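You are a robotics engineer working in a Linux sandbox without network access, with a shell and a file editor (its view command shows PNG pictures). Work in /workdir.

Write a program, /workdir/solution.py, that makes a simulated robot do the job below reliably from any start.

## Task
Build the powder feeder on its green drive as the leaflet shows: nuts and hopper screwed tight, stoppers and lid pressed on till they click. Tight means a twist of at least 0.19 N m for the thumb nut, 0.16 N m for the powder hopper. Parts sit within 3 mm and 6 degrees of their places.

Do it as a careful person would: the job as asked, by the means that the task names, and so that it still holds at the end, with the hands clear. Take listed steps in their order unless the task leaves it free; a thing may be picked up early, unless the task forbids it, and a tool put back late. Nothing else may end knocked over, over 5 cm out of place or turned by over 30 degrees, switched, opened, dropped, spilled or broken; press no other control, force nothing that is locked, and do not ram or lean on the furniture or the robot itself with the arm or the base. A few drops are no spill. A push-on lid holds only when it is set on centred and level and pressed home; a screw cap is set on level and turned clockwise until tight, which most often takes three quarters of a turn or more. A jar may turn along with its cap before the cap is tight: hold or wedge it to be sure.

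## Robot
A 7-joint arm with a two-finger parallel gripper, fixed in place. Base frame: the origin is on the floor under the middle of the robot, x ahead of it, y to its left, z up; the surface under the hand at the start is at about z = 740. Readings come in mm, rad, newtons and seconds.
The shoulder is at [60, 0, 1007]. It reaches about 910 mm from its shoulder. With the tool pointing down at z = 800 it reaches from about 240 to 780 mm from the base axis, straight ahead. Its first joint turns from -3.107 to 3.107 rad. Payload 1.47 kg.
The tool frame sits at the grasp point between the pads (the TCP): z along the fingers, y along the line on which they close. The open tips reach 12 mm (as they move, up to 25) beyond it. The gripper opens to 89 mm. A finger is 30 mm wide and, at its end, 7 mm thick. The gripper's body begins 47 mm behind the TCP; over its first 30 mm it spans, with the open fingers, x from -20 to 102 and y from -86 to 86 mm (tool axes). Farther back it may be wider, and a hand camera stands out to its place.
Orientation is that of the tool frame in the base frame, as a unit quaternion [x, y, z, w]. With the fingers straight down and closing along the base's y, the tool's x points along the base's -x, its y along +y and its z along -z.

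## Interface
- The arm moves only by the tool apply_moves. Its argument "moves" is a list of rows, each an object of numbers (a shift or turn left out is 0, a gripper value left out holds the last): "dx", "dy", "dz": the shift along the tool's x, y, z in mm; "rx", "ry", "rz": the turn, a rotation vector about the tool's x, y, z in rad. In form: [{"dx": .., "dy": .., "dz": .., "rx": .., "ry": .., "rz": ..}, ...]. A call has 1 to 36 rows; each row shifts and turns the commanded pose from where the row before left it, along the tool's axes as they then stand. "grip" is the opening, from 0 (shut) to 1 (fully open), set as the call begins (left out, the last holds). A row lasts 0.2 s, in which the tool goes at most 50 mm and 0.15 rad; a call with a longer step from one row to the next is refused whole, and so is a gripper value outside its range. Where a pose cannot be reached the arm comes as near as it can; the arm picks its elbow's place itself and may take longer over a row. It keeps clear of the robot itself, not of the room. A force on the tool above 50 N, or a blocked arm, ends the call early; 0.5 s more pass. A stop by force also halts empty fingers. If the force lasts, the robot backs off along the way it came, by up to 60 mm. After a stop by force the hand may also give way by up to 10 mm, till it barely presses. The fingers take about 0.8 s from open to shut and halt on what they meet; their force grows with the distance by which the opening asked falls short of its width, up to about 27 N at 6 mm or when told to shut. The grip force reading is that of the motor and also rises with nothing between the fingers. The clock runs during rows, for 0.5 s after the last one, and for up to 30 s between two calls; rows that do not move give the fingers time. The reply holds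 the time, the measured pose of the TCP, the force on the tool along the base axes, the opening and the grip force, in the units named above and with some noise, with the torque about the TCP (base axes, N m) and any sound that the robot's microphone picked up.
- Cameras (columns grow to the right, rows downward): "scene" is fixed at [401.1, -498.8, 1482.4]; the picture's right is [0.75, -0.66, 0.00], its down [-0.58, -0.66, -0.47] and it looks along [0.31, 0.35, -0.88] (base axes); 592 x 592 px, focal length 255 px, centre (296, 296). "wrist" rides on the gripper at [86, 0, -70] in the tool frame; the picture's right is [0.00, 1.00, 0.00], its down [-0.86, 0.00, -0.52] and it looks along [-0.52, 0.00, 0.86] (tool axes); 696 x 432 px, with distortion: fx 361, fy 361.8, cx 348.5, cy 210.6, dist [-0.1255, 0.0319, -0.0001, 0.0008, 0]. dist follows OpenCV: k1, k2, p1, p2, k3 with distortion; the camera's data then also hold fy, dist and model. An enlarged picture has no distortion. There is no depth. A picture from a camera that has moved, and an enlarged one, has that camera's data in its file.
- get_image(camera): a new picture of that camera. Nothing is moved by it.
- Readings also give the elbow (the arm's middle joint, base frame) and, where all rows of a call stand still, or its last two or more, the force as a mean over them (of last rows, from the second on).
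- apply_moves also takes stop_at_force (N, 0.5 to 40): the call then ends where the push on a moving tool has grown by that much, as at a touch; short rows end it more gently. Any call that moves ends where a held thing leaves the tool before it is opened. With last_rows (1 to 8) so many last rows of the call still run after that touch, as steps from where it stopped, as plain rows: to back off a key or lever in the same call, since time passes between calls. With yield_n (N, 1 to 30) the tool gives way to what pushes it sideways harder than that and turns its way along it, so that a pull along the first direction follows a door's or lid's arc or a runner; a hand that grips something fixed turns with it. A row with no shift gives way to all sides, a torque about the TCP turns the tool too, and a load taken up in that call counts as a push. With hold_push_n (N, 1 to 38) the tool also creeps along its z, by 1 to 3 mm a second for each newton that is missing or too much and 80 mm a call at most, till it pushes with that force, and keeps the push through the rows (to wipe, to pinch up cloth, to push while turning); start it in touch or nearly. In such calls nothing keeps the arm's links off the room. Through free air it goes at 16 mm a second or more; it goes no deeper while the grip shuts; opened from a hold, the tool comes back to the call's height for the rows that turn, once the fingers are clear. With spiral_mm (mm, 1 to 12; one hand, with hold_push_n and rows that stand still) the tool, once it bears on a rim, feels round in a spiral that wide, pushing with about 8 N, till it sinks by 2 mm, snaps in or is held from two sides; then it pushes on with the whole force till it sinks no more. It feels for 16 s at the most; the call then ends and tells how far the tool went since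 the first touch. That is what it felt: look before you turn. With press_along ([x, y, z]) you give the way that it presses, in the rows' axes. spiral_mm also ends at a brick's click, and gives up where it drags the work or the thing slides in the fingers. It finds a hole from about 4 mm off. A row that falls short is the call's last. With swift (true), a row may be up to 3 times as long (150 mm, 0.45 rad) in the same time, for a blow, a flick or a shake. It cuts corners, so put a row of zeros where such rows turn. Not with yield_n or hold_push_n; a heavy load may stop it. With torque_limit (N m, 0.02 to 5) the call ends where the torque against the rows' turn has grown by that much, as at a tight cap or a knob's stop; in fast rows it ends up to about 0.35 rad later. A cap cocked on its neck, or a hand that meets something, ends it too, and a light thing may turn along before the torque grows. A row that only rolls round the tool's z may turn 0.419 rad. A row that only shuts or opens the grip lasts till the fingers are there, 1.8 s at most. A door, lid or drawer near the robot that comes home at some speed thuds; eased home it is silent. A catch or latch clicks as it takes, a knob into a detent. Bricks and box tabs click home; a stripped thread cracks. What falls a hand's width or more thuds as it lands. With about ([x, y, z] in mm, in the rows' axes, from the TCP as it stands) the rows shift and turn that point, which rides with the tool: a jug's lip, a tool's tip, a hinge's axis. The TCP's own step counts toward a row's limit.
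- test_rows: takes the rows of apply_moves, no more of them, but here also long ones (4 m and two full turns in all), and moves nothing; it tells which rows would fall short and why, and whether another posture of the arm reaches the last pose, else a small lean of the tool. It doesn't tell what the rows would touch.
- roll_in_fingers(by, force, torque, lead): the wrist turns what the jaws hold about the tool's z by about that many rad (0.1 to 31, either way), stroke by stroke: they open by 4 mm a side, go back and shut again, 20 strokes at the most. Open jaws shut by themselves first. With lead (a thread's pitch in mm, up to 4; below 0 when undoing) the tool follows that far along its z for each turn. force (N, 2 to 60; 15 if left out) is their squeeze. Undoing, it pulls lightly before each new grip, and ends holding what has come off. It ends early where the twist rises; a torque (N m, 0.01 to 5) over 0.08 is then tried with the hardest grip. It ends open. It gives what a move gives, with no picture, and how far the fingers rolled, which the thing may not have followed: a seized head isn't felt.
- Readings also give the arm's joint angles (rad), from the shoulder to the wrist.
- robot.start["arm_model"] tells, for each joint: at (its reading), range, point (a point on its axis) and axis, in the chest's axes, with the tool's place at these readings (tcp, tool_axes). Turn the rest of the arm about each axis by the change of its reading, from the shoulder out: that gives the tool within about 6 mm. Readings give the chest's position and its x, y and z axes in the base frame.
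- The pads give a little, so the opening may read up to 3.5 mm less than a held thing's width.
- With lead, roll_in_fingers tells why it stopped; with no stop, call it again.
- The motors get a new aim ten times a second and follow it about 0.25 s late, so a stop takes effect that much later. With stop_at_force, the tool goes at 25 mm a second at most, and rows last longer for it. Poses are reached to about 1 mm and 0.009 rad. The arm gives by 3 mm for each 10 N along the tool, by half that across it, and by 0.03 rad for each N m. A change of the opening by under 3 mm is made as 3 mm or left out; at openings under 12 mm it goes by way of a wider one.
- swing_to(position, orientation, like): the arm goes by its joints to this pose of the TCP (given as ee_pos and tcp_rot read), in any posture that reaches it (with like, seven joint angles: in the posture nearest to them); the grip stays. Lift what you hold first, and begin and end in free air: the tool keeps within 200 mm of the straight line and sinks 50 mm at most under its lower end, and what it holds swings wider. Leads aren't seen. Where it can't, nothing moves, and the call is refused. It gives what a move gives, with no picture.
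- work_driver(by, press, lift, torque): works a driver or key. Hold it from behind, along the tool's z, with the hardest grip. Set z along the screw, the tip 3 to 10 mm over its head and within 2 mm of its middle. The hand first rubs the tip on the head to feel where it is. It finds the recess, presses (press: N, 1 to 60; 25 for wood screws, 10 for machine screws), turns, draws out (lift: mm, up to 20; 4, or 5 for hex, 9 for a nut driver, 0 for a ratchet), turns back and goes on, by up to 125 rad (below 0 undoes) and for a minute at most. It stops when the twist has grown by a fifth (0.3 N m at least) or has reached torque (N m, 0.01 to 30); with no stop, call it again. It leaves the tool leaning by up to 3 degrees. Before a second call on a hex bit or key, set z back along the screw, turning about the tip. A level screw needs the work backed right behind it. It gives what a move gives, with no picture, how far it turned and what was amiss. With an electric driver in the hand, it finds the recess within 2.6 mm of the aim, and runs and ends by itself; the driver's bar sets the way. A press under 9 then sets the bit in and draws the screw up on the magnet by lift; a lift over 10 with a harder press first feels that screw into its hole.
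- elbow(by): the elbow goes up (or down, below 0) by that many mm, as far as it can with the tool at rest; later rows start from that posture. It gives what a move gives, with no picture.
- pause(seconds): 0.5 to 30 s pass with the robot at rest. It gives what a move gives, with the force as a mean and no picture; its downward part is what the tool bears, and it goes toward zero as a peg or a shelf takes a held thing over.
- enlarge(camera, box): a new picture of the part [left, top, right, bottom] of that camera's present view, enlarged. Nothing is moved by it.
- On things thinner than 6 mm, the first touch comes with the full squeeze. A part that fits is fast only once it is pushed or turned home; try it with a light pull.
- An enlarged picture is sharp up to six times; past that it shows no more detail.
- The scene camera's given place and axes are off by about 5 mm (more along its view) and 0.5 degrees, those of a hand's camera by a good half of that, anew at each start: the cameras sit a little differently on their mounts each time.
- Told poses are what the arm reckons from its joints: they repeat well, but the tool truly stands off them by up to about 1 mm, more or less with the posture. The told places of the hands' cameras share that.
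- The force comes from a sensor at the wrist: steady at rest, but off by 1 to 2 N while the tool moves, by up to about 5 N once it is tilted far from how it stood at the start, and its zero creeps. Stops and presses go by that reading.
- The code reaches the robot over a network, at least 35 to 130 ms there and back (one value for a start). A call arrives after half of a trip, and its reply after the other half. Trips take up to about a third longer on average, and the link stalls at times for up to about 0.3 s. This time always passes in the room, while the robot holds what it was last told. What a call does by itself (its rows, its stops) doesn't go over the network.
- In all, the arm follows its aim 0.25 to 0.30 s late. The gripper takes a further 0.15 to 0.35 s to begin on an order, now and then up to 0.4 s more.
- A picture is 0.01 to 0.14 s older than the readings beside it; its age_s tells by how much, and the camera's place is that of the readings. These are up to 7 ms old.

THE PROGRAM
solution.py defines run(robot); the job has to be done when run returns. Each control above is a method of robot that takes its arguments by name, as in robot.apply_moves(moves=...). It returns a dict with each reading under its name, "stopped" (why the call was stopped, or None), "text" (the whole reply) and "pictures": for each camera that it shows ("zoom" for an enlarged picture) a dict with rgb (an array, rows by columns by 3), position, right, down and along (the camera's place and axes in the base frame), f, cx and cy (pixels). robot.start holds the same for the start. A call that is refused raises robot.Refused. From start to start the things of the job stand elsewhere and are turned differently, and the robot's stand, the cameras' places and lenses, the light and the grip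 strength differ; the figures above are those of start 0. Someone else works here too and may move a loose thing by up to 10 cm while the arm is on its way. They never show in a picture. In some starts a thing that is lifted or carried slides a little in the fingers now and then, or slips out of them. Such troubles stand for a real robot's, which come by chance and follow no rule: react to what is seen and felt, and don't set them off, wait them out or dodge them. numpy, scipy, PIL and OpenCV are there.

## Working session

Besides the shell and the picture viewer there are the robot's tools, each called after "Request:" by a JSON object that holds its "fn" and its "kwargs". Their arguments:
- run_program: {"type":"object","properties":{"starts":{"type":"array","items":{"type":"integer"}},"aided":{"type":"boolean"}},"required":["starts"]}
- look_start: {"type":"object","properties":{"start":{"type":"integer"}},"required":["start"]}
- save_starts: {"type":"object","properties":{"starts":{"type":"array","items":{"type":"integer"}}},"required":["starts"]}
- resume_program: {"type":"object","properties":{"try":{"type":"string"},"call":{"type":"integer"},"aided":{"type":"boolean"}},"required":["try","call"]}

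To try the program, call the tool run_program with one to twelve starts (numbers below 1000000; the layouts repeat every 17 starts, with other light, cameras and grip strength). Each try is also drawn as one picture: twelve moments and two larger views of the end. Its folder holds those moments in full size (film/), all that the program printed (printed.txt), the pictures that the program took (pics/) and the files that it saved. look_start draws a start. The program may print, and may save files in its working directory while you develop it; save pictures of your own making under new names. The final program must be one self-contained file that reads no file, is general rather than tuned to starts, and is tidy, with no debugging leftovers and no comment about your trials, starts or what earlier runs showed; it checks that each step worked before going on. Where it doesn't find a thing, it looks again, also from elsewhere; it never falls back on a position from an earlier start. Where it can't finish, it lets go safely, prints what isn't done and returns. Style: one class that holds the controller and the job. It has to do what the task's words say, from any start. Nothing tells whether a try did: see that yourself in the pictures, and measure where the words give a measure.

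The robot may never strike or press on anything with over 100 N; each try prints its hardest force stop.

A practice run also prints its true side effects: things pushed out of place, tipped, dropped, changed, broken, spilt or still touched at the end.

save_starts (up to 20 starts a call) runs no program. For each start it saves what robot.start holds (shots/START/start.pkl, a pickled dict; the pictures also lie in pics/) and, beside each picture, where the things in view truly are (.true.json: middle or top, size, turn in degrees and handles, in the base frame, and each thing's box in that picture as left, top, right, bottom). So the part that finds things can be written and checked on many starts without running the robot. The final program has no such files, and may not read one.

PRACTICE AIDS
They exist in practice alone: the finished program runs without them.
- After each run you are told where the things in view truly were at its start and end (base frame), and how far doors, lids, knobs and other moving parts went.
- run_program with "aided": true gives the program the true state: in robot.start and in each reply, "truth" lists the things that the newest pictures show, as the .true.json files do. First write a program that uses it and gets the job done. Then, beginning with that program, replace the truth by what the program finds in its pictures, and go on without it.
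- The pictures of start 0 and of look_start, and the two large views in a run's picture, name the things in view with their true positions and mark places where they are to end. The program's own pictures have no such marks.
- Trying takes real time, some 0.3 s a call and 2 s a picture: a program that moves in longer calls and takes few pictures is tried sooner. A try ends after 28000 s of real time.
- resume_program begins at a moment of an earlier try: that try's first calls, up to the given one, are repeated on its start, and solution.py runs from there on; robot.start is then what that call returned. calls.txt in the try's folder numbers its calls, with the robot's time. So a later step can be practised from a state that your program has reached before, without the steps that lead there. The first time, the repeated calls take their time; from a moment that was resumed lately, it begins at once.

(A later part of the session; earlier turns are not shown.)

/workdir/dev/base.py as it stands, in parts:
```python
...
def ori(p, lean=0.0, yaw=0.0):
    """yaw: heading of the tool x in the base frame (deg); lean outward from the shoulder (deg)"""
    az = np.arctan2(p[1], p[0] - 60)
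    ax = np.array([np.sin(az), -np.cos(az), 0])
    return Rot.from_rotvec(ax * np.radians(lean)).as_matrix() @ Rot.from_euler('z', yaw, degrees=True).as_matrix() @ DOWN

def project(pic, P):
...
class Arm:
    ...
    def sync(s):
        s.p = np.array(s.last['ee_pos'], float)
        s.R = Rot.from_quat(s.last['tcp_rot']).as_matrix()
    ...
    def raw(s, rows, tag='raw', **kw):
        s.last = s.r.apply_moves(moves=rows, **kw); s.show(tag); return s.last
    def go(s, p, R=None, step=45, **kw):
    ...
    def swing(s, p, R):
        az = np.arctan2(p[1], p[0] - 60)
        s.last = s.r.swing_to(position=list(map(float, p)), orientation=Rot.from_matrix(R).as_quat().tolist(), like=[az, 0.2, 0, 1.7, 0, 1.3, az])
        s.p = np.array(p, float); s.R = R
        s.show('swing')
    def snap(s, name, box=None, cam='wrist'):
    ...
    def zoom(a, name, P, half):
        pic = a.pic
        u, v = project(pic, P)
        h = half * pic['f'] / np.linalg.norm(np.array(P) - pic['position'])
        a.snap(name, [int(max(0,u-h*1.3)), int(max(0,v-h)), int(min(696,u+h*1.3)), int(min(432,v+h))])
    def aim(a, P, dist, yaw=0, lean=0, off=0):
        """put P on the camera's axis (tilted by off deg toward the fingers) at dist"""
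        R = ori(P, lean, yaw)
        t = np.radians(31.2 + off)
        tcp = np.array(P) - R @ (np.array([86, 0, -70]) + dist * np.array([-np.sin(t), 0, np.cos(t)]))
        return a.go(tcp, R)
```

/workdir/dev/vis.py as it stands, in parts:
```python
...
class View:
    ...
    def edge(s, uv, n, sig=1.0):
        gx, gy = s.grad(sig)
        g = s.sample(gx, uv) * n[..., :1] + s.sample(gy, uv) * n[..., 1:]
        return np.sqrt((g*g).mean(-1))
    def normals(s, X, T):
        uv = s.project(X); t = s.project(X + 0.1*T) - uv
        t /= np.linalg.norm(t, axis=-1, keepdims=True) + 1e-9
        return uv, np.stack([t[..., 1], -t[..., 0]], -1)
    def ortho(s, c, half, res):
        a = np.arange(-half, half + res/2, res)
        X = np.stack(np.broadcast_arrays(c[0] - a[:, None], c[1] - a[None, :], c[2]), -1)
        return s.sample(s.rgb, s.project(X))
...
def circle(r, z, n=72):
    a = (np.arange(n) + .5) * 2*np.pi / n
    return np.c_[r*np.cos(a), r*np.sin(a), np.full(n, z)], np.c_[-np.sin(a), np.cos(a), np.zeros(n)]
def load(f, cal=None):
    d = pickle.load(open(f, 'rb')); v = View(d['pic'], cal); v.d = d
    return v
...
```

```bash
cd /workdir; cat >> dev/vis.py <<'EOF'
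def rzmap(V, c, rs, zs, sig=0.8):
    X0, T = circle(1, 0, 120)
    S = np.zeros((len(zs), len(rs)))
    for v in V:
        for i, z in enumerate(zs):
            X = X0[None] * rs[:, None, None] + [c[0], c[1], z]
            uv, n = v.normals(X, T[None]); e = v.edge(uv, n, sig)
            S[i] += (e / (e + 4)).mean(1)
    return S / len(V)
def peaks(S, rs, zs, k=12, size=5):
    m = (S == ndi.maximum_filter(S, size)); i, j = np.nonzero(m); o = np.argsort(-S[i, j])[:k]
    return [(round(float(rs[j[a]]), 2), round(float(zs[i[a]]), 2), round(float(S[i[a], j[a]]), 2)) for a in o]
def best_xy(V, c, circles, rng=4, step=0.2, sig=1.0):
    g = np.mgrid[-rng:rng+.01:step, -rng:rng+.01:step].reshape(2, -1).T + c[:2]
    C = np.c_[g, np.zeros(len(g))]; s = 0
    for r, z in circles:
        X, T = circle(r, z)
        for v in V:
            uv, n = v.normals(X[None] + C[:, None], T[None]); e = v.edge(uv, n, sig); s = s + (e/(e+4)).mean(1)
    return g[s.argmax()], s.max()/len(V)/len(circles)
EOF
cat > /tmp/t.py <<'EOF'
import sys; sys.path.insert(0,'dev')
from vis import *
np.set_printoptions(precision=3,suppress=True,linewidth=160)
cal=np.load('dev/cal0.npy')
V=[load(f'runs/006_start0/D{k}.pkl',cal) for k in range(14)]
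rs=np.arange(36,44,0.1); zs=np.arange(775,788,0.1)
print(peaks(rzmap(V,(649.05,-81.4),rs,zs),rs,zs))
rs=np.arange(2,7,0.1); zs=np.arange(780,810,0.1)
print(peaks(rzmap(V,(649.05,-81.4),rs,zs),rs,zs))
for n,c,rr,zr,cs in [('W',(711,84),(2,18),(765,782),[(15,773)]),('B',(659,79),(1,10),(760,782),[(8.2,773)]),('S',(607,79),(5,11),(758,782),[(8.2,778)]),('G',(607,179),(2,9),(758,785),[(6.3,782)]),('N',(654,198),(2,14),(758,785),[(11,779)])]:
    V=[load(f'runs/006_start0/{n}{k}.pkl',cal) for k in range(3)]
    b=[(best_xy(V,np.array(c),[(cs[0][0]+dr,cs[0][1]+dz)],2,0.2),dr,dz) for dr in np.arange(-1,1.1,0.25) for dz in np.arange(-2,2.1,0.5)]
    b=max(b,key=lambda x:x[0][1]); print(n,b)
    rs=np.arange(*rr,0.1); zs=np.arange(*zr,0.1)
    print(peaks(rzmap(V,b[0][0],rs,zs,1.2),rs,zs))
EOF
python3 /tmp/t.py
```

```text
[(39.5, 783.0, 0.85), (40.9, 780.8, 0.69), (37.3, 776.2, 0.17), (36.3, 782.8, 0.07), (36.3, 782.5, 0.07)]
[(3.8, 802.6, 0.75), (5.0, 801.1, 0.69), (5.2, 783.4, 0.45), (6.1, 784.7, 0.41), (6.5, 783.0, 0.41), (5.3, 790.8, 0.4), (5.3, 788.5, 0.4), (5.3, 790.3, 0.4), (5.3, 789.6, 0.4), (5.3, 789.9, 0.4), (5.3, 787.0, 0.4), (5.7, 781.6, 0.4)]
W ((array([711. ,  83.4]), np.float64(0.7199190391958151)), np.float64(1.0), np.float64(-1.0))
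[(15.9, 771.8, 0.79), (5.8, 772.2, 0.62), (4.4, 775.8, 0.53), (4.6, 770.7, 0.46), (4.6, 772.5, 0.44), (3.2, 777.3, 0.43), (16.0, 768.7, 0.41), (2.5, 768.0, 0.41), (3.0, 768.6, 0.39), (4.4, 769.0, 0.36), (4.5, 769.3, 0.35), (2.0, 768.6, 0.34)]
B ((array([659. ,  78.6]), np.float64(0.635477009429289)), np.float64(0.75), np.float64(-1.0))
[(2.5, 775.9, 0.73), (9.0, 771.9, 0.65), (1.4, 777.4, 0.63), (8.6, 772.4, 0.59), (3.8, 772.5, 0.5), (3.3, 771.8, 0.49), (2.5, 772.2, 0.41), (2.8, 772.9, 0.41), (3.5, 773.4, 0.37), (1.5, 769.6, 0.36), (6.1, 762.1, 0.36), (9.1, 768.9, 0.35)]
S ((array([607.2,  78.6]), np.float64(0.7319997419883264)), np.float64(0.75), np.float64(-1.0))
[(9.0, 777.0, 0.73), (8.4, 777.7, 0.6), (9.0, 762.3, 0.4), (7.7, 759.6, 0.25), (7.1, 758.5, 0.21), (6.7, 758.9, 0.2), (6.1, 773.5, 0.19), (6.3, 773.8, 0.18), (6.6, 774.2, 0.18), (9.2, 765.6, 0.18), (9.2, 766.2, 0.18), (9.2, 767.2, 0.18)]
G ((array([607.2, 178.4]), np.float64(0.43181752003719004)), np.float64(0.75), np.float64(-1.5))
[(7.0, 780.7, 0.49), (6.4, 781.4, 0.41), (6.9, 767.8, 0.27), (4.6, 761.9, 0.21), (6.4, 766.2, 0.19), (5.1, 762.9, 0.19), (7.0, 765.4, 0.19), (3.8, 760.5, 0.18), (2.0, 772.4, 0.18), (7.6, 766.1, 0.18), (5.8, 763.7, 0.17), (3.8, 777.1, 0.17)]
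N ((array([654.6, 197.6]), np.float64(0.523798033974502)), np.float64(1.0), np.float64(-0.5))
[(3.4, 777.4, 0.66), (12.4, 777.9, 0.63), (4.2, 778.4, 0.53), (12.0, 778.5, 0.51), (12.7, 769.3, 0.27), (2.1, 780.0, 0.26), (12.1, 768.1, 0.25), (11.8, 767.4, 0.23), (8.4, 772.0, 0.22), (2.0, 781.9, 0.21), (2.9, 760.4, 0.21), (8.8, 771.5, 0.2)]
```

```bash
cd /workdir
python3 - <<'EOF'
s=open('dev/base.py').read()
i=s.index("    def aim(a")
s=s[:i]+'''    def reach(a, p, R):
        z = R[:, 2]; az = np.arctan2(p[1], p[0]-60)
        w = np.array(p) - 247*z - [60, 0, 1007]
        n = np.cross([0, 0, 1], w); u = np.cross(z, n); u /= np.linalg.norm(u)
        return np.linalg.norm(w - 76*u)
    def aim(a, P, dist, yaw=0, lean=0, off=0):
        for l in range(lean, 60, 3):
            R = ori(P, l, yaw)
            t = np.radians(31.2 + off)
            tcp = np.array(P) - R @ (np.array([86, 0, -70]) + dist * np.array([-np.sin(t), 0, np.cos(t)]))
            if a.reach(tcp, R) < 632: break
        a.go(tcp, R)
        if np.linalg.norm(tcp - a.last['ee_pos']) > 3: a.sync(); print('SHORT')
'''
open('dev/base.py','w').write(s)
EOF
cat dev/base.py > solution.py; cat >> solution.py <<'EOF'

def run(robot):
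    a = Arm(robot)
    p = [500, 0, 1030]
    a.swing(p, ori(p))
    for name, P, half, dist, views in [
        ('U', [650,-18,820], 30, 170, [(0,0,0),(90,0,10),(-90,0,10),(150,20,0)]),
        ('V', [650,-142,820], 30, 170, [(0,0,0),(90,0,10),(-90,0,10),(-150,20,0)]),
        ('T', [785,120,815], 55, 220, [(0,30,0),(130,15,5),(-130,10,5)]),
        ('L', [891,184,757], 35, 300, [(-150,20,-10),(0,45,0),(150,20,-10)]),
        ('C', [575,-285,752], 65, 200, [(0,0,0),(-120,0,10),(0,25,0),(120,0,10)]),
        ('K', [597,-282,755], 25, 170, [(0,0,0),(-120,0,10),(120,0,10)]),
        ('R', [716,-252,752], 55, 200, [(120,0,10),(0,25,0),(-120,10,0)]),
        ('M', [776,-376,748], 42, 200, [(-150,20,0),(0,40,0),(140,20,0)]),
        ('H', [550,-454,800], 62, 200, [(140,10,5),(0,20,0),(-140,10,5),(0,35,-5)]),
        ]:
        for i, (yaw, lean, off) in enumerate(views):
            a.go(a.p*[0.9,0.9,0]+[0,0,950])
            q = np.array([min(P[0],650)*0.9, P[1]*0.85, 1000]); a.swing(q, ori(q, 10, yaw))
            a.aim(P, dist, yaw, lean, off)
            a.raw([{}])
            a.snap(f'{name}{i}w'); a.zoom(f'{name}{i}', P, half)
EOF
```

```text
(no output)
```

Request:
{"fn": "run_program", "kwargs": {"starts": [0]}}

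```text
start 0: the program ran to its end; ended at 219 s after 187 calls; force stops 0; side effects: none; picture: runs/007_start0/film.png
truly, at the start (base frame, mm): white thrust washer middle [712.0, 85.0, 771.0], turned 90.0 degrees; metering disc middle [776.0, -376.0, 748.0], turned 104.0 degrees; chamber ring middle [716.0, -252.0, 753.0], turned 110.0 degrees; chamber cover middle [575.0, -285.0, 752.0], turned -81.0 degrees; brass washer middle [660.0, 80.0, 771.0], turned 90.0 degrees; spreader shoe middle [608.0, 80.0, 760.0], turned 90.0 degrees; suction shoe middle [608.0, 130.0, 760.0], turned 90.0 degrees; stirrer middle [785.0, 120.0, 795.0], turned 90.0 degrees; thumb nut middle [702.0, 187.0, 770.0], turned 90.0 degrees; thumb nut middle [655.0, 199.0, 770.0], turned 98.0 degrees; gas stopper middle [608.0, 180.0, 768.0], turned 90.0 degrees; outlet stopper middle [608.0, 230.0, 768.0], turned 90.0 degrees; powder hopper middle [550.0, -454.0, 788.0], turned -87.0 degrees; hopper lid middle [891.0, 184.0, 757.0], turned 69.0 degrees
truly, at the end (base frame, mm): white thrust washer middle [712.0, 85.0, 771.0], turned 90.0 degrees; metering disc middle [776.0, -376.0, 748.0], turned 104.0 degrees; chamber ring middle [716.0, -252.0, 753.0], turned 110.0 degrees; chamber cover middle [575.0, -285.0, 752.0], turned -81.0 degrees; spreader shoe middle [608.0, 80.0, 760.0], turned 90.0 degrees; suction shoe middle [608.0, 130.0, 760.0], turned 90.0 degrees; stirrer middle [785.0, 120.0, 795.0], turned 90.0 degrees; thumb nut middle [702.0, 187.0, 770.0], turned 90.0 degrees; thumb nut middle [655.0, 199.0, 770.0], turned 98.0 degrees; powder hopper middle [550.0, -454.0, 788.0], turned -87.0 degrees; hopper lid middle [891.0, 184.0, 757.0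], turned 69.0 degrees; locating pin middle [570.0, -511.0, 763.0], turned 90.0 degrees; brass bush middle [616.0, -511.0, 764.0], turned 90.0 degrees; locating pin middle [570.0, -557.0, 763.0], turned 90.0 degrees; brass bush middle [616.0, -557.0, 764.0], turned 90.0 degrees; knurled nut middle [664.0, -511.0, 766.0], turned 90.0 degrees
.693, 1.052, 1.388, 1.634, -1.155, 1.237, -2.576]
raw t 199.6 [513.7, -422.4, 884.9] [0.34, 0.936, -0.034, 0.08] None F [0.0, 0.0, 0.4] M [0.0, 0.01, -0.01] gap 88.8 0.0 q [-1.696, 1.051, 1.389, 1.637, -1.157, 1.234, -2.574]
go [ 462.7 -380.6  950. ] t 200.9 [461.8, -380.4, 949.4] [0.34, 0.936, -0.034, 0.082] None F [-0.3, 0.0, 0.2] M [0.0, -0.03, -0.01] gap 88.8 0.1 q [-1.957, 0.932, 1.613, 1.859, -1.051, 1.29, -2.552]
swing t 203.9 [494.8, -385.9, 1000.2] [0.996, -0.002, 0.065, 0.057] None F [-0.1, 0.0, 0.0] M [0.0, 0.0, -0.01] gap 88.8 0.1 q [-0.789, 0.225, 0.07, 1.712, -0.019, 1.03, -0.709]
go [ 541.7 -430.   899.4] t 205.2 [542.4, -429.3, 898.7] [0.985, 0.0, 0.126, 0.116] None F [-0.2, 0.2, -0.1] M [-0.03, -0.02, -0.01] gap 88.8 0.1 q [-0.773, 0.436, 0.052, 1.784, -0.047, 0.578, -0.693]
raw t 206.0 [541.4, -430.0, 899.6] [0.985, -0.001, 0.128, 0.117] None F [-0.3, 0.2, 0.1] M [-0.03, -0.03, -0.01] gap 88.8 0.2 q [-0.775, 0.433, 0.052, 1.789, -0.047, 0.572, -0.695]
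go [ 487.5 -387.   950. ] t 207.3 [487.3, -386.8, 949.8] [0.985, -0.001, 0.129, 0.117] None F [-0.2, 0.2, -0.1] M [-0.03, -0.02, 0.0] gap 88.8 0.0 q [-0.791, 0.15, 0.058, 2.033, -0.019, 0.609, -0.721]
swing t 210.3 [495.3, -385.8, 1000.4] [-0.339, 0.937, -0.077, 0.041] None F [-0.2, -0.1, -0.2] M [0.02, -0.03, -0.01] gap 88.8 0.1 q [0.335, 0.653, -1.396, 1.67, 0.731, 1.227, 1.271]
go [ 513.8 -463.9  889.3] t 211.7 [514.1, -464.4, 889.2] [-0.34, 0.937, -0.075, 0.04] None F [-0.2, -0.1, 0.6] M [0.02, -0.02, 0.0] gap 88.8 0.1 q [-0.045, 0.88, -1.096, 1.499, 0.899, 1.112, 1.166]
raw t 212.5 [514.1, -463.6, 889.1] [-0.34, 0.936, -0.077, 0.041] None F [-0.2, 0.2, 0.0] M [-0.03, -0.03, 0.0] gap 88.8 0.1 q [-0.042, 0.878, -1.096, 1.504, 0.899, 1.107, 1.166]
go [ 462.4 -417.5  950. ] t 213.8 [462.2, -416.7, 949.3] [-0.34, 0.936, -0.077, 0.042] None F [0.1, 0.4, 0.2] M [-0.05, 0.02, -0.01] gap 88.8 0.2 q [0.248, 0.672, -1.328, 1.775, 0.787, 1.11, 1.145]
swing t 216.7 [495.0, -386.1, 1000.2] [0.996, -0.001, 0.064, 0.058] None F [0.0, 0.0, -0.2] M [0.0, -0.01, -0.01] gap 88.8 0.1 q [-0.782, 0.227, 0.065, 1.712, -0.019, 1.03, -0.71]
go [ 506.  -411.1  890.6] t 218.1 [506.6, -411.5, 891.4] [0.954, 0.0, 0.219, 0.203] None F [-0.2, 0.3, -0.1] M [-0.04, -0.04, 0.0] gap 88.8 0.0 q [-0.775, 0.284, 0.024, 2.196, -0.059, 0.054, -0.695]
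raw t 218.9 [506.4, -411.3, 890.7] [0.954, 0.0, 0.219, 0.203] None F [-0.3, 0.3, -0.3] M [-0.05, -0.07, -0.01] gap 88.8 0.0 q [-0.775, 0.284, 0.023, 2.197, -0.059, 0.052, -0.695]
```

```bash
cd /workdir/runs/007_start0; grep -c SHORT printed.txt; python3 -c "
import cv2, numpy as np,os
def L(n): return cv2.resize(cv2.imread(n+'.png'),(464,289),interpolation=cv2.INTER_AREA) if os.path.exists(n+'.png') else np.zeros((289,464,3),np.uint8)
N=['U0','U1','T1','L0','L1','L2','C0','C2','K0','K1','R0','R1','M0','M1','M2','H0','H1','H2','H3','T0']
rows=[np.hstack([L(n) for n in N[i:i+4]]) for i in range(0,20,4)]
cv2.imwrite('/workdir/pics/a.png', np.vstack(rows))
"
```

```text
0
```

View /workdir/pics/a.png

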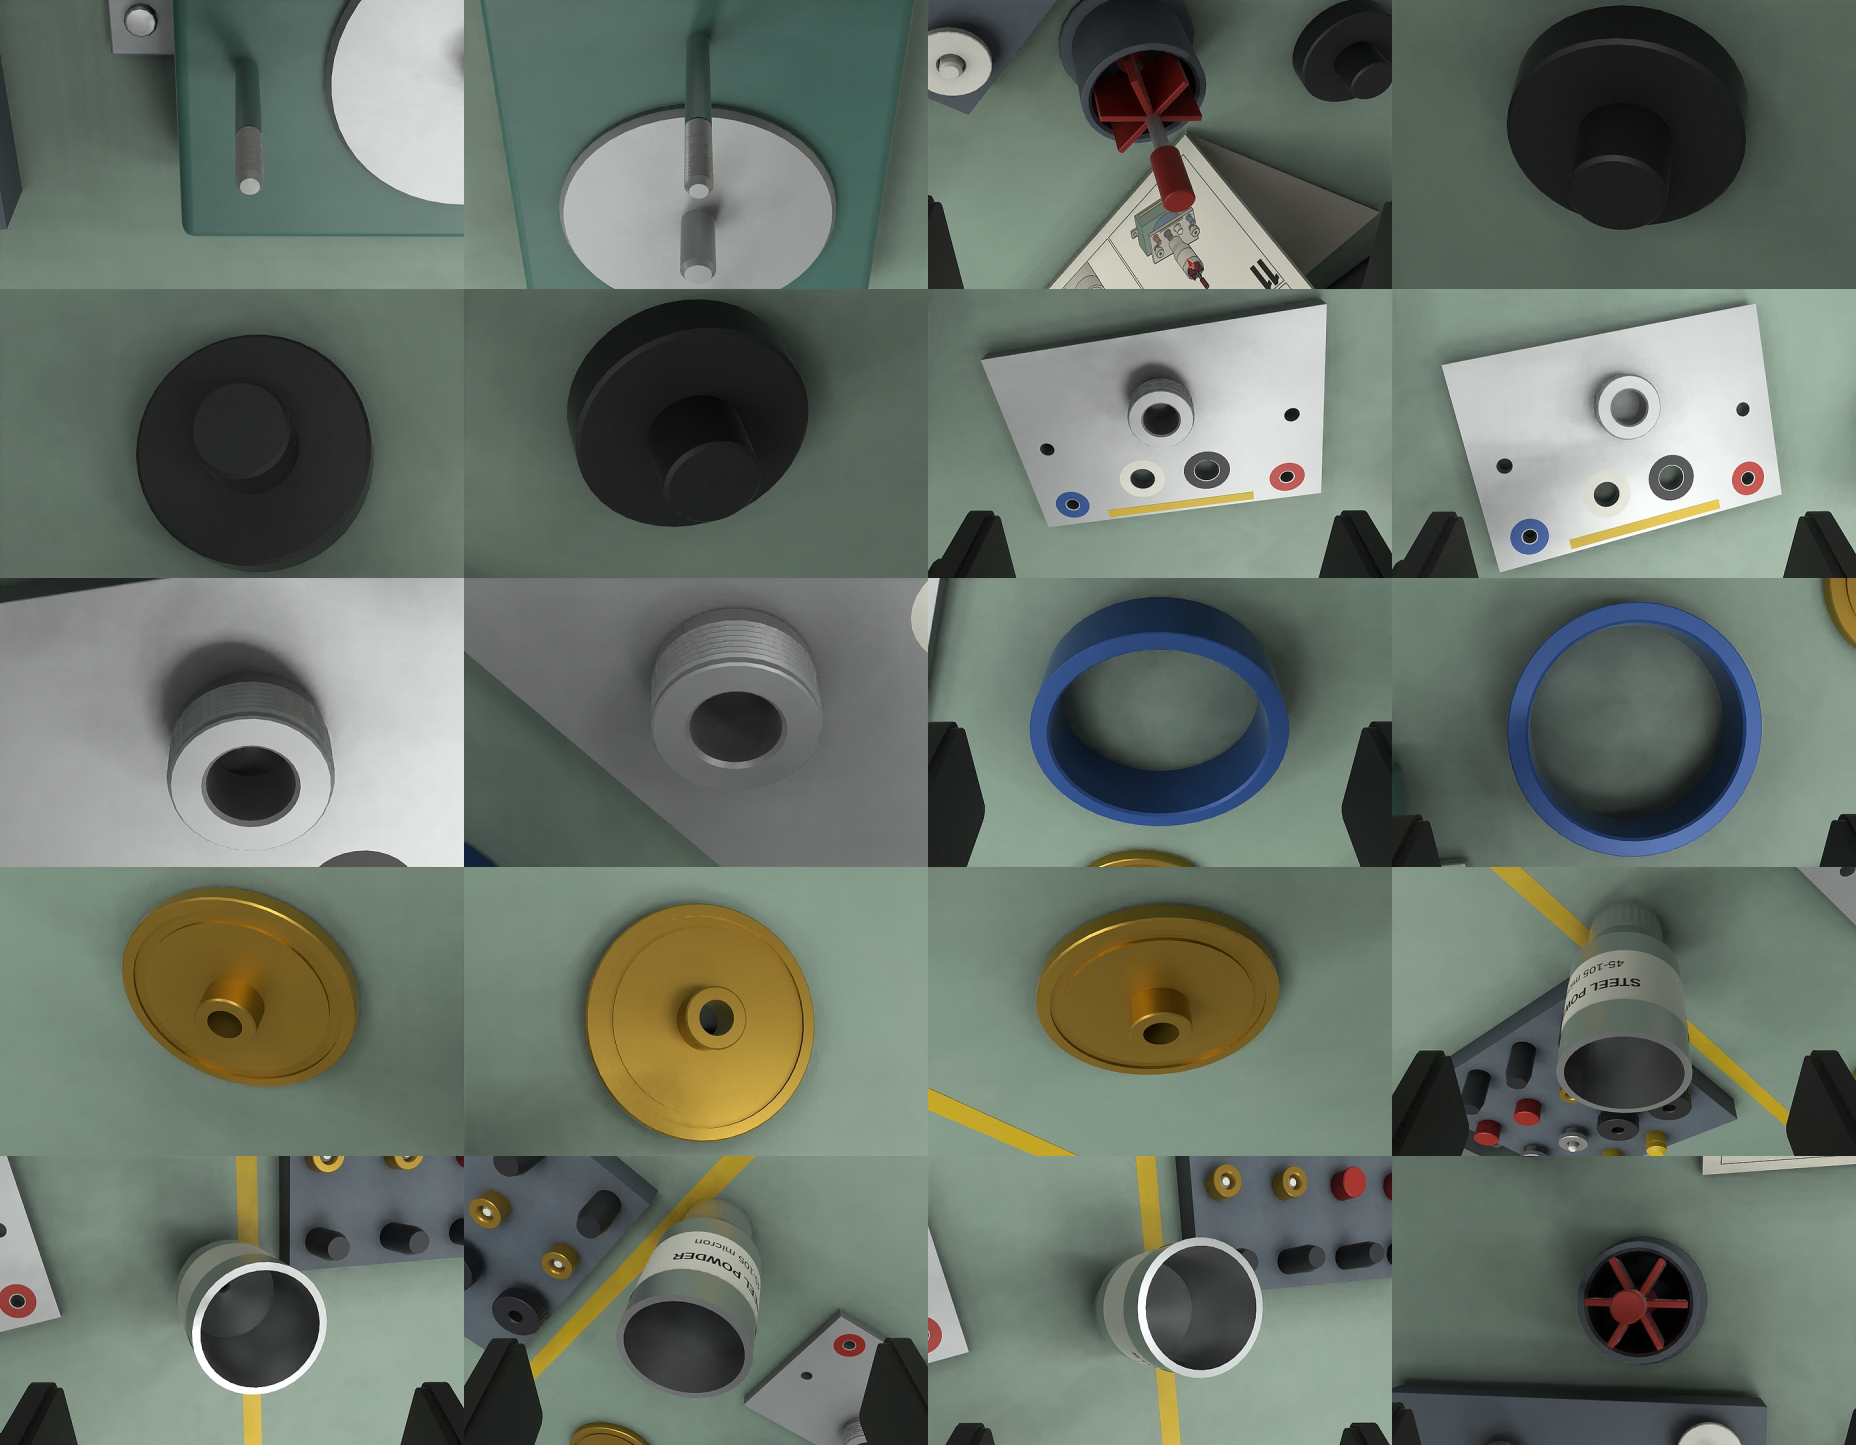

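```bash
cd /workdir; cat > /tmp/t.py <<'EOF'
import sys; sys.path.insert(0,'dev')
from vis import *
np.set_printoptions(precision=2,suppress=True,linewidth=160)
cal=np.load('dev/cal0.npy')
def LV(n,k): return [load(f'runs/007_start0/{n}{i}.pkl',cal) for i in range(k)]
def find(V,c,r,z,dr=1.5,dz=2,rng=2.4,st=0.3):
    b=[(best_xy(V,np.array(c,float),[(r+a,z+b)],rng,st),round(r+a,2),round(z+b,2)) for a in np.arange(-dr,dr+.01,0.3) for b in np.arange(-dz,dz+.01,0.5)]
    b=max(b,key=lambda x:x[0][1]); 
    c=best_xy(V,b[0][0],[(b[1],b[2])],0.4,0.05)
    return c[0],round(c[1],2),float(b[1]),float(b[2])
for n,k,c,r,z,maps in [
  ('U',4,(649,-19),2,832,[((0.5,4),(805,842))]),
  ('V',4,(649,-143),2,832,[((0.5,4),(805,842))]),
  ('T',3,(784,118.6),5.5,845,[((2,8),(815,850)),((18,34),(738,815))]),
  ('L',3,(890,182.6),29.5,755,[((26,32),(738,762)),((9,14),(750,777))]),
  ('K',3,(596,-283),8,763,[((5,17),(744,767))]),
  ('R',3,(715,-253.4),49,765,[((39,51),(737,768))]),
  ('M',3,(775,-377.4),37,745,[((28,39),(737,750)),((3,12),(737,758))]),
  ('H',4,(549,-455.4),27,835,[((21,29),(830,838)),((10,29),(737,800))]),
  ]:
    V=LV(n,k); b=find(V,c,r,z,dz=6 if n in 'UV' else 2); print(n,b)
    for rr,zr in maps:
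        rs=np.arange(*rr,0.15); zs=np.arange(*zr,0.15)
        print('   ',peaks(rzmap(V,b[0],rs,zs,1.0),rs,zs,9))
EOF
time python3 /tmp/t.py
```

```text
U (array([649.1, -20.2]), np.float64(0.62), 2.0, 833.0)
    [(2.0, 833.05, 0.62), (2.9, 813.4, 0.5), (3.05, 831.55, 0.48), (0.5, 830.2, 0.43), (0.65, 828.85, 0.43), (0.5, 829.45, 0.41), (0.65, 810.4, 0.4), (0.5, 811.15, 0.39), (0.5, 827.65, 0.39)]
V (array([ 648.85, -142.1 ]), np.float64(0.58), 2.0, 833.0)
    [(2.0, 833.05, 0.58), (2.75, 813.1, 0.45), (3.05, 831.55, 0.44), (1.4, 811.15, 0.41), (0.5, 812.2, 0.4), (0.5, 831.1, 0.4), (0.5, 830.5, 0.4), (0.5, 809.35, 0.39), (0.8, 828.85, 0.39)]
T (array([784.6 , 118.55]), np.float64(0.67), 6.1, 844.5)
    [(6.05, 844.55, 0.67), (6.2, 821.9, 0.5), (6.5, 834.2, 0.47), (6.5, 835.4, 0.46), (6.2, 841.55, 0.4), (6.2, 840.35, 0.4), (6.5, 828.5, 0.39), (2.15, 849.95, 0.31), (5.6, 849.8, 0.3)]
    [(25.05, 783.9, 0.65), (23.55, 782.1, 0.6), (28.05, 783.45, 0.56), (25.35, 779.25, 0.5), (24.0, 777.3, 0.47), (23.85, 778.5, 0.45), (23.25, 785.85, 0.4), (27.15, 787.65, 0.39), (22.5, 789.15, 0.39)]
L (array([889.85, 181.35]), np.float64(0.49), 29.5, 753.5)
    [(29.6, 753.45, 0.5), (28.55, 754.65, 0.32), (29.6, 740.7, 0.29), (29.15, 755.25, 0.29), (31.1, 751.35, 0.25), (30.8, 749.7, 0.24), (28.7, 752.1, 0.21), (30.35, 754.65, 0.2), (30.5, 742.2, 0.19)]
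    [(10.95, 774.45, 0.34), (12.0, 773.55, 0.33), (12.0, 754.65, 0.18), (12.45, 776.25, 0.17), (11.55, 752.25, 0.13), (13.5, 770.55, 0.13), (13.95, 769.95, 0.13), (11.1, 750.0, 0.13), (10.05, 751.05, 0.12)]
K (array([ 598.25, -283.95]), np.float64(0.21), 6.8, 762.0)
    [(5.3, 745.2, 0.25), (5.75, 744.45, 0.24), (6.65, 762.3, 0.21), (11.45, 745.05, 0.21), (14.0, 765.3, 0.21), (16.25, 753.15, 0.21), (11.3, 745.5, 0.21), (5.0, 748.35, 0.21), (8.9, 744.0, 0.21)]
R (array([ 714.75, -253.9 ]), np.float64(0.69), 49.0, 764.5)
    [(48.9, 764.45, 0.69), (41.85, 763.4, 0.62), (42.45, 764.9, 0.58), (41.55, 739.7, 0.37), (49.2, 739.25, 0.3), (49.35, 739.7, 0.3), (45.9, 758.9, 0.27), (50.4, 743.75, 0.26), (49.05, 756.65, 0.26)]
M (array([ 775.95, -378.2 ]), np.float64(0.63), 37.3, 743.5)
    [(37.3, 743.45, 0.63), (35.35, 740.9, 0.43), (33.25, 744.05, 0.42), (37.75, 739.1, 0.41), (38.35, 739.85, 0.4), (37.0, 737.75, 0.4), (35.95, 741.65, 0.39), (29.2, 744.05, 0.35), (32.95, 743.15, 0.33)]
    [(5.4, 754.1, 0.64), (3.0, 747.8, 0.41), (7.8, 751.7, 0.4), (9.6, 753.65, 0.38), (4.05, 752.6, 0.37), (9.3, 753.2, 0.37), (9.6, 744.05, 0.37), (4.05, 755.45, 0.35), (9.0, 754.1, 0.34)]
H (array([ 548.9 , -455.55]), np.float64(0.67), 27.0, 835.5)
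    [(23.85, 835.4, 0.85), (27.0, 835.25, 0.68), (25.95, 831.95, 0.39), (25.95, 837.5, 0.39), (26.1, 832.7, 0.39), (26.55, 833.3, 0.37), (24.9, 837.95, 0.35), (27.3, 837.95, 0.3), (27.15, 830.0, 0.29)]
    [(27.25, 789.35, 0.43), (26.8, 774.8, 0.36), (26.05, 771.35, 0.35), (24.1, 776.15, 0.32), (12.1, 770.3, 0.29), (11.8, 769.85, 0.29), (22.6, 779.75, 0.29), (20.2, 742.7, 0.28), (20.05, 742.25, 0.28)]
real	0m13.029s
user	0m13.045s
sys	0m0.128s
```

```bash
cd /workdir; cat > /tmp/t.py <<'EOF'
import sys; sys.path.insert(0,'dev')
from vis import *
np.set_printoptions(precision=2,suppress=True,linewidth=160)
cal=np.load('dev/cal0.npy')
def LV(n,k): return [load(f'runs/007_start0/{n}{i}.pkl',cal) for i in range(k)]
def find(V,c,r,z,dr=1.5,dz=2,rng=2.4,st=0.3):
    b=[(best_xy(V,np.array(c,float),[(r+a,z+b)],rng,st),round(r+a,2),round(z+b,2)) for a in np.arange(-dr,dr+.01,0.25) for b in np.arange(-dz,dz+.01,0.5)]
    b=max(b,key=lambda x:x[0][1]); 
    c=best_xy(V,b[0][0],[(b[1],b[2])],0.4,0.05)
    return c[0],round(c[1],2),float(b[1]),float(b[2])
V=LV('C',4)
ims=[v.ortho([574,-286.4,747.3],90,0.3) for v in V]
cv2.imwrite('pics/a.png',np.hstack([ims[0],ims[2],np.mean(ims,0).astype(np.uint8)])[:,:,::-1])
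a=np.radians(9); M=np.array([[np.cos(a),-np.sin(a)],[np.sin(a),np.cos(a)]]); c=np.array([574,-286.4])
out={}
for n,l,r,z in [('blue',(-36,58),9.5,747),('red',(-36,-58),9.5,747),('white',(-25,17),12,747),('black',(-25,-17),12,747),('whole',(-25,17),6.5,747),('bhole',(-25,-17),6.5,747),('h1',(0,61),3.5,747),('h2',(0,-61),3.5,747),('neck',(20,0),8,763)]:
    b=find(V,c+M@l,r,z,dr=1.5 if r>4 else .75,dz=1.5,rng=6,st=0.5); out[n]=b[0]; print(n,b)
d=out['h1']-out['h2']; a=np.arctan2(-d[0],d[1]); c=(out['h1']+out['h2'])/2; M=np.array([[np.cos(a),-np.sin(a)],[np.sin(a),np.cos(a)]])
print(c,np.degrees(a))
for n in out: print(n,M.T@(out[n]-c))
rs=np.arange(5,17,0.15); zs=np.arange(744,767,0.15)
K=LV('K',3); b=find(K,out['neck'],8.5,763); print(b)
print('   ',peaks(rzmap(K,b[0],rs,zs,1.0),rs,zs,9))
rs=np.arange(2,11,0.1); zs=np.arange(744,750,0.15)
print('   ',peaks(rzmap(V,out['red'],rs,zs,0.7),rs,zs,5))
EOF
time python3 /tmp/t.py
```

```text
blue (array([ 528.37, -235.1 ]), np.float64(0.77), 9.0, 747.5)
red (array([ 547.07, -349.42]), np.float64(0.77), 9.0, 747.5)
white (array([ 545.9 , -273.62]), np.float64(0.64), 12.0, 747.5)
black (array([ 551.32, -307.2 ]), np.float64(0.9), 12.0, 747.5)
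whole (array([ 545.75, -273.77]), np.float64(0.91), 6.5, 747.0)
bhole (array([ 551.57, -307.6 ]), np.float64(0.81), 6.5, 747.0)
h1 (array([ 564.36, -226.05]), np.float64(0.87), 3.5, 747.0)
h2 (array([ 583.99, -346.55]), np.float64(0.9), 3.5, 747.0)
neck (array([ 589.95, -283.67]), np.float64(0.84), 8.0, 762.5)
[ 574.17 -286.3 ] 9.25493905957986
blue [-36.97  57.9 ]
red [-36.91 -57.94]
white [-25.87  17.06]
black [-25.92 -16.95]
whole [-26.04  16.94]
bhole [-25.74 -17.39]
h1 [ 0.   61.04]
h2 [  0.   -61.04]
neck [16.    0.06]
(array([ 590.05, -283.32]), np.float64(0.67), 8.0, 762.5)
    [(8.0, 762.3, 0.73), (8.75, 763.2, 0.56), (14.6, 762.75, 0.46), (14.15, 763.2, 0.43), (14.9, 762.15, 0.37), (14.6, 761.4, 0.36), (15.05, 751.65, 0.36), (15.5, 761.55, 0.33), (12.05, 757.8, 0.32)]
    [(3.5, 747.3, 0.8), (9.1, 747.45, 0.78), (6.1, 744.0, 0.42), (6.5, 749.85, 0.26)]
real	0m10.794s
user	0m10.863s
sys	0m0.124s
```

View /workdir/pics/a.png

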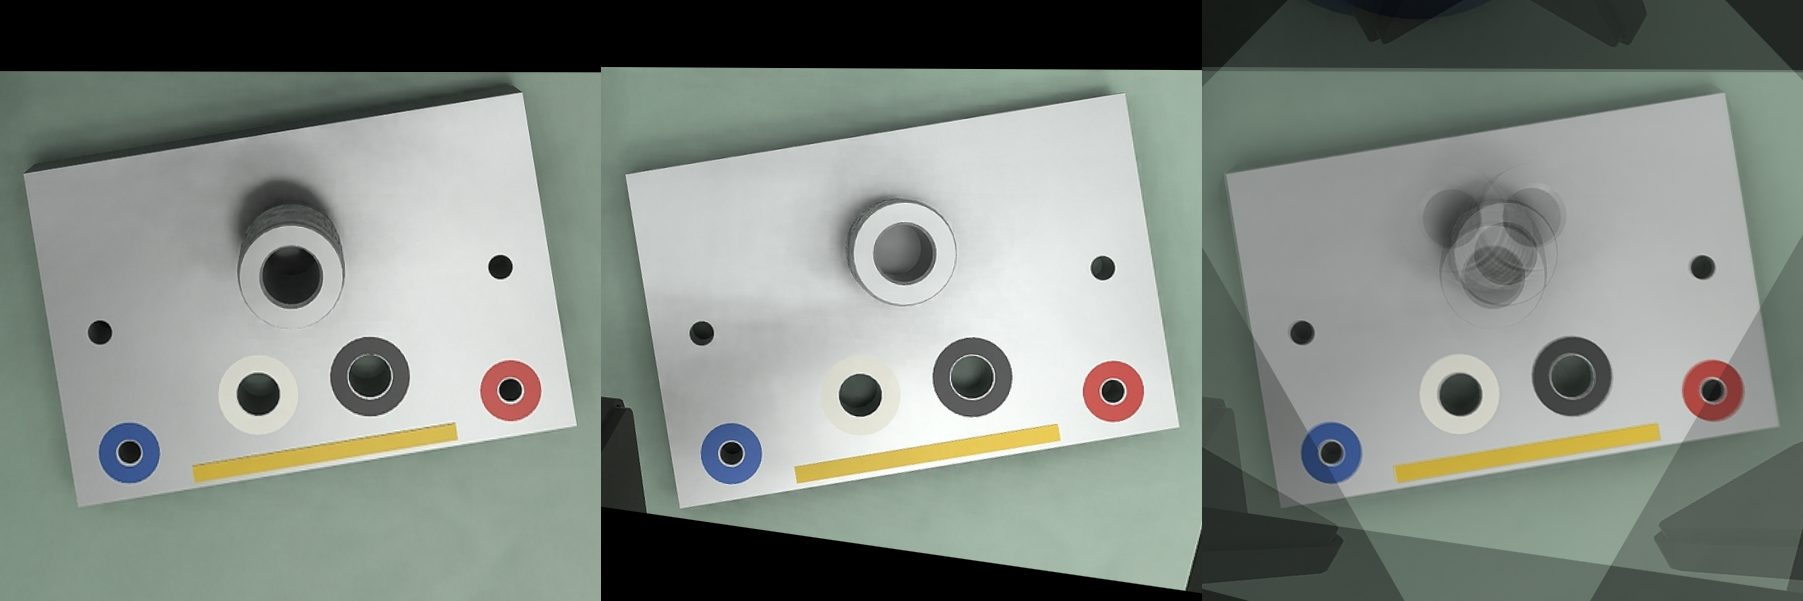

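```bash
cd /workdir
cat dev/base.py > solution.py; cat >> solution.py <<'EOF'

def run(robot):
    a = Arm(robot)
    p = [500, 0, 1050]
    a.swing(p, ori(p, 10))
    k = 0
    for rad, az in [(620, 14), (620, -10), (620, -32), (480, -36), (480, -8), (480, 22)]:
        p = [60 + rad*np.cos(np.radians(az)), rad*np.sin(np.radians(az)), 1070]
        a.go(p, ori(p, 25, az))
        a.snap(f'S{k}'); k += 1
    if abs(robot.start['ee_pos'][0] - 449.5) < 1:
        sc = robot.start['pictures']['scene']
        for i, (yaw, g) in enumerate([(0, 1), (90, 1), (0, .35), (90, .35)]):
            p = np.array([400, 0, 1150.]); 
            R = ori(p, 58, yaw)
            R = Rot.from_euler('x', 35, degrees=True).as_matrix() @ R
            a.go(p + [250, -30, -100], R, grip=g); a.raw([{}]*4)
            u, v = project(sc, a.p - 150*a.R[:, 2])
            a.snap(f'G{i}', [int(max(0,u-120)), int(max(0,v-120)), int(u+120), int(v+120)], 'scene')
EOF
```

```text
(no output)
```

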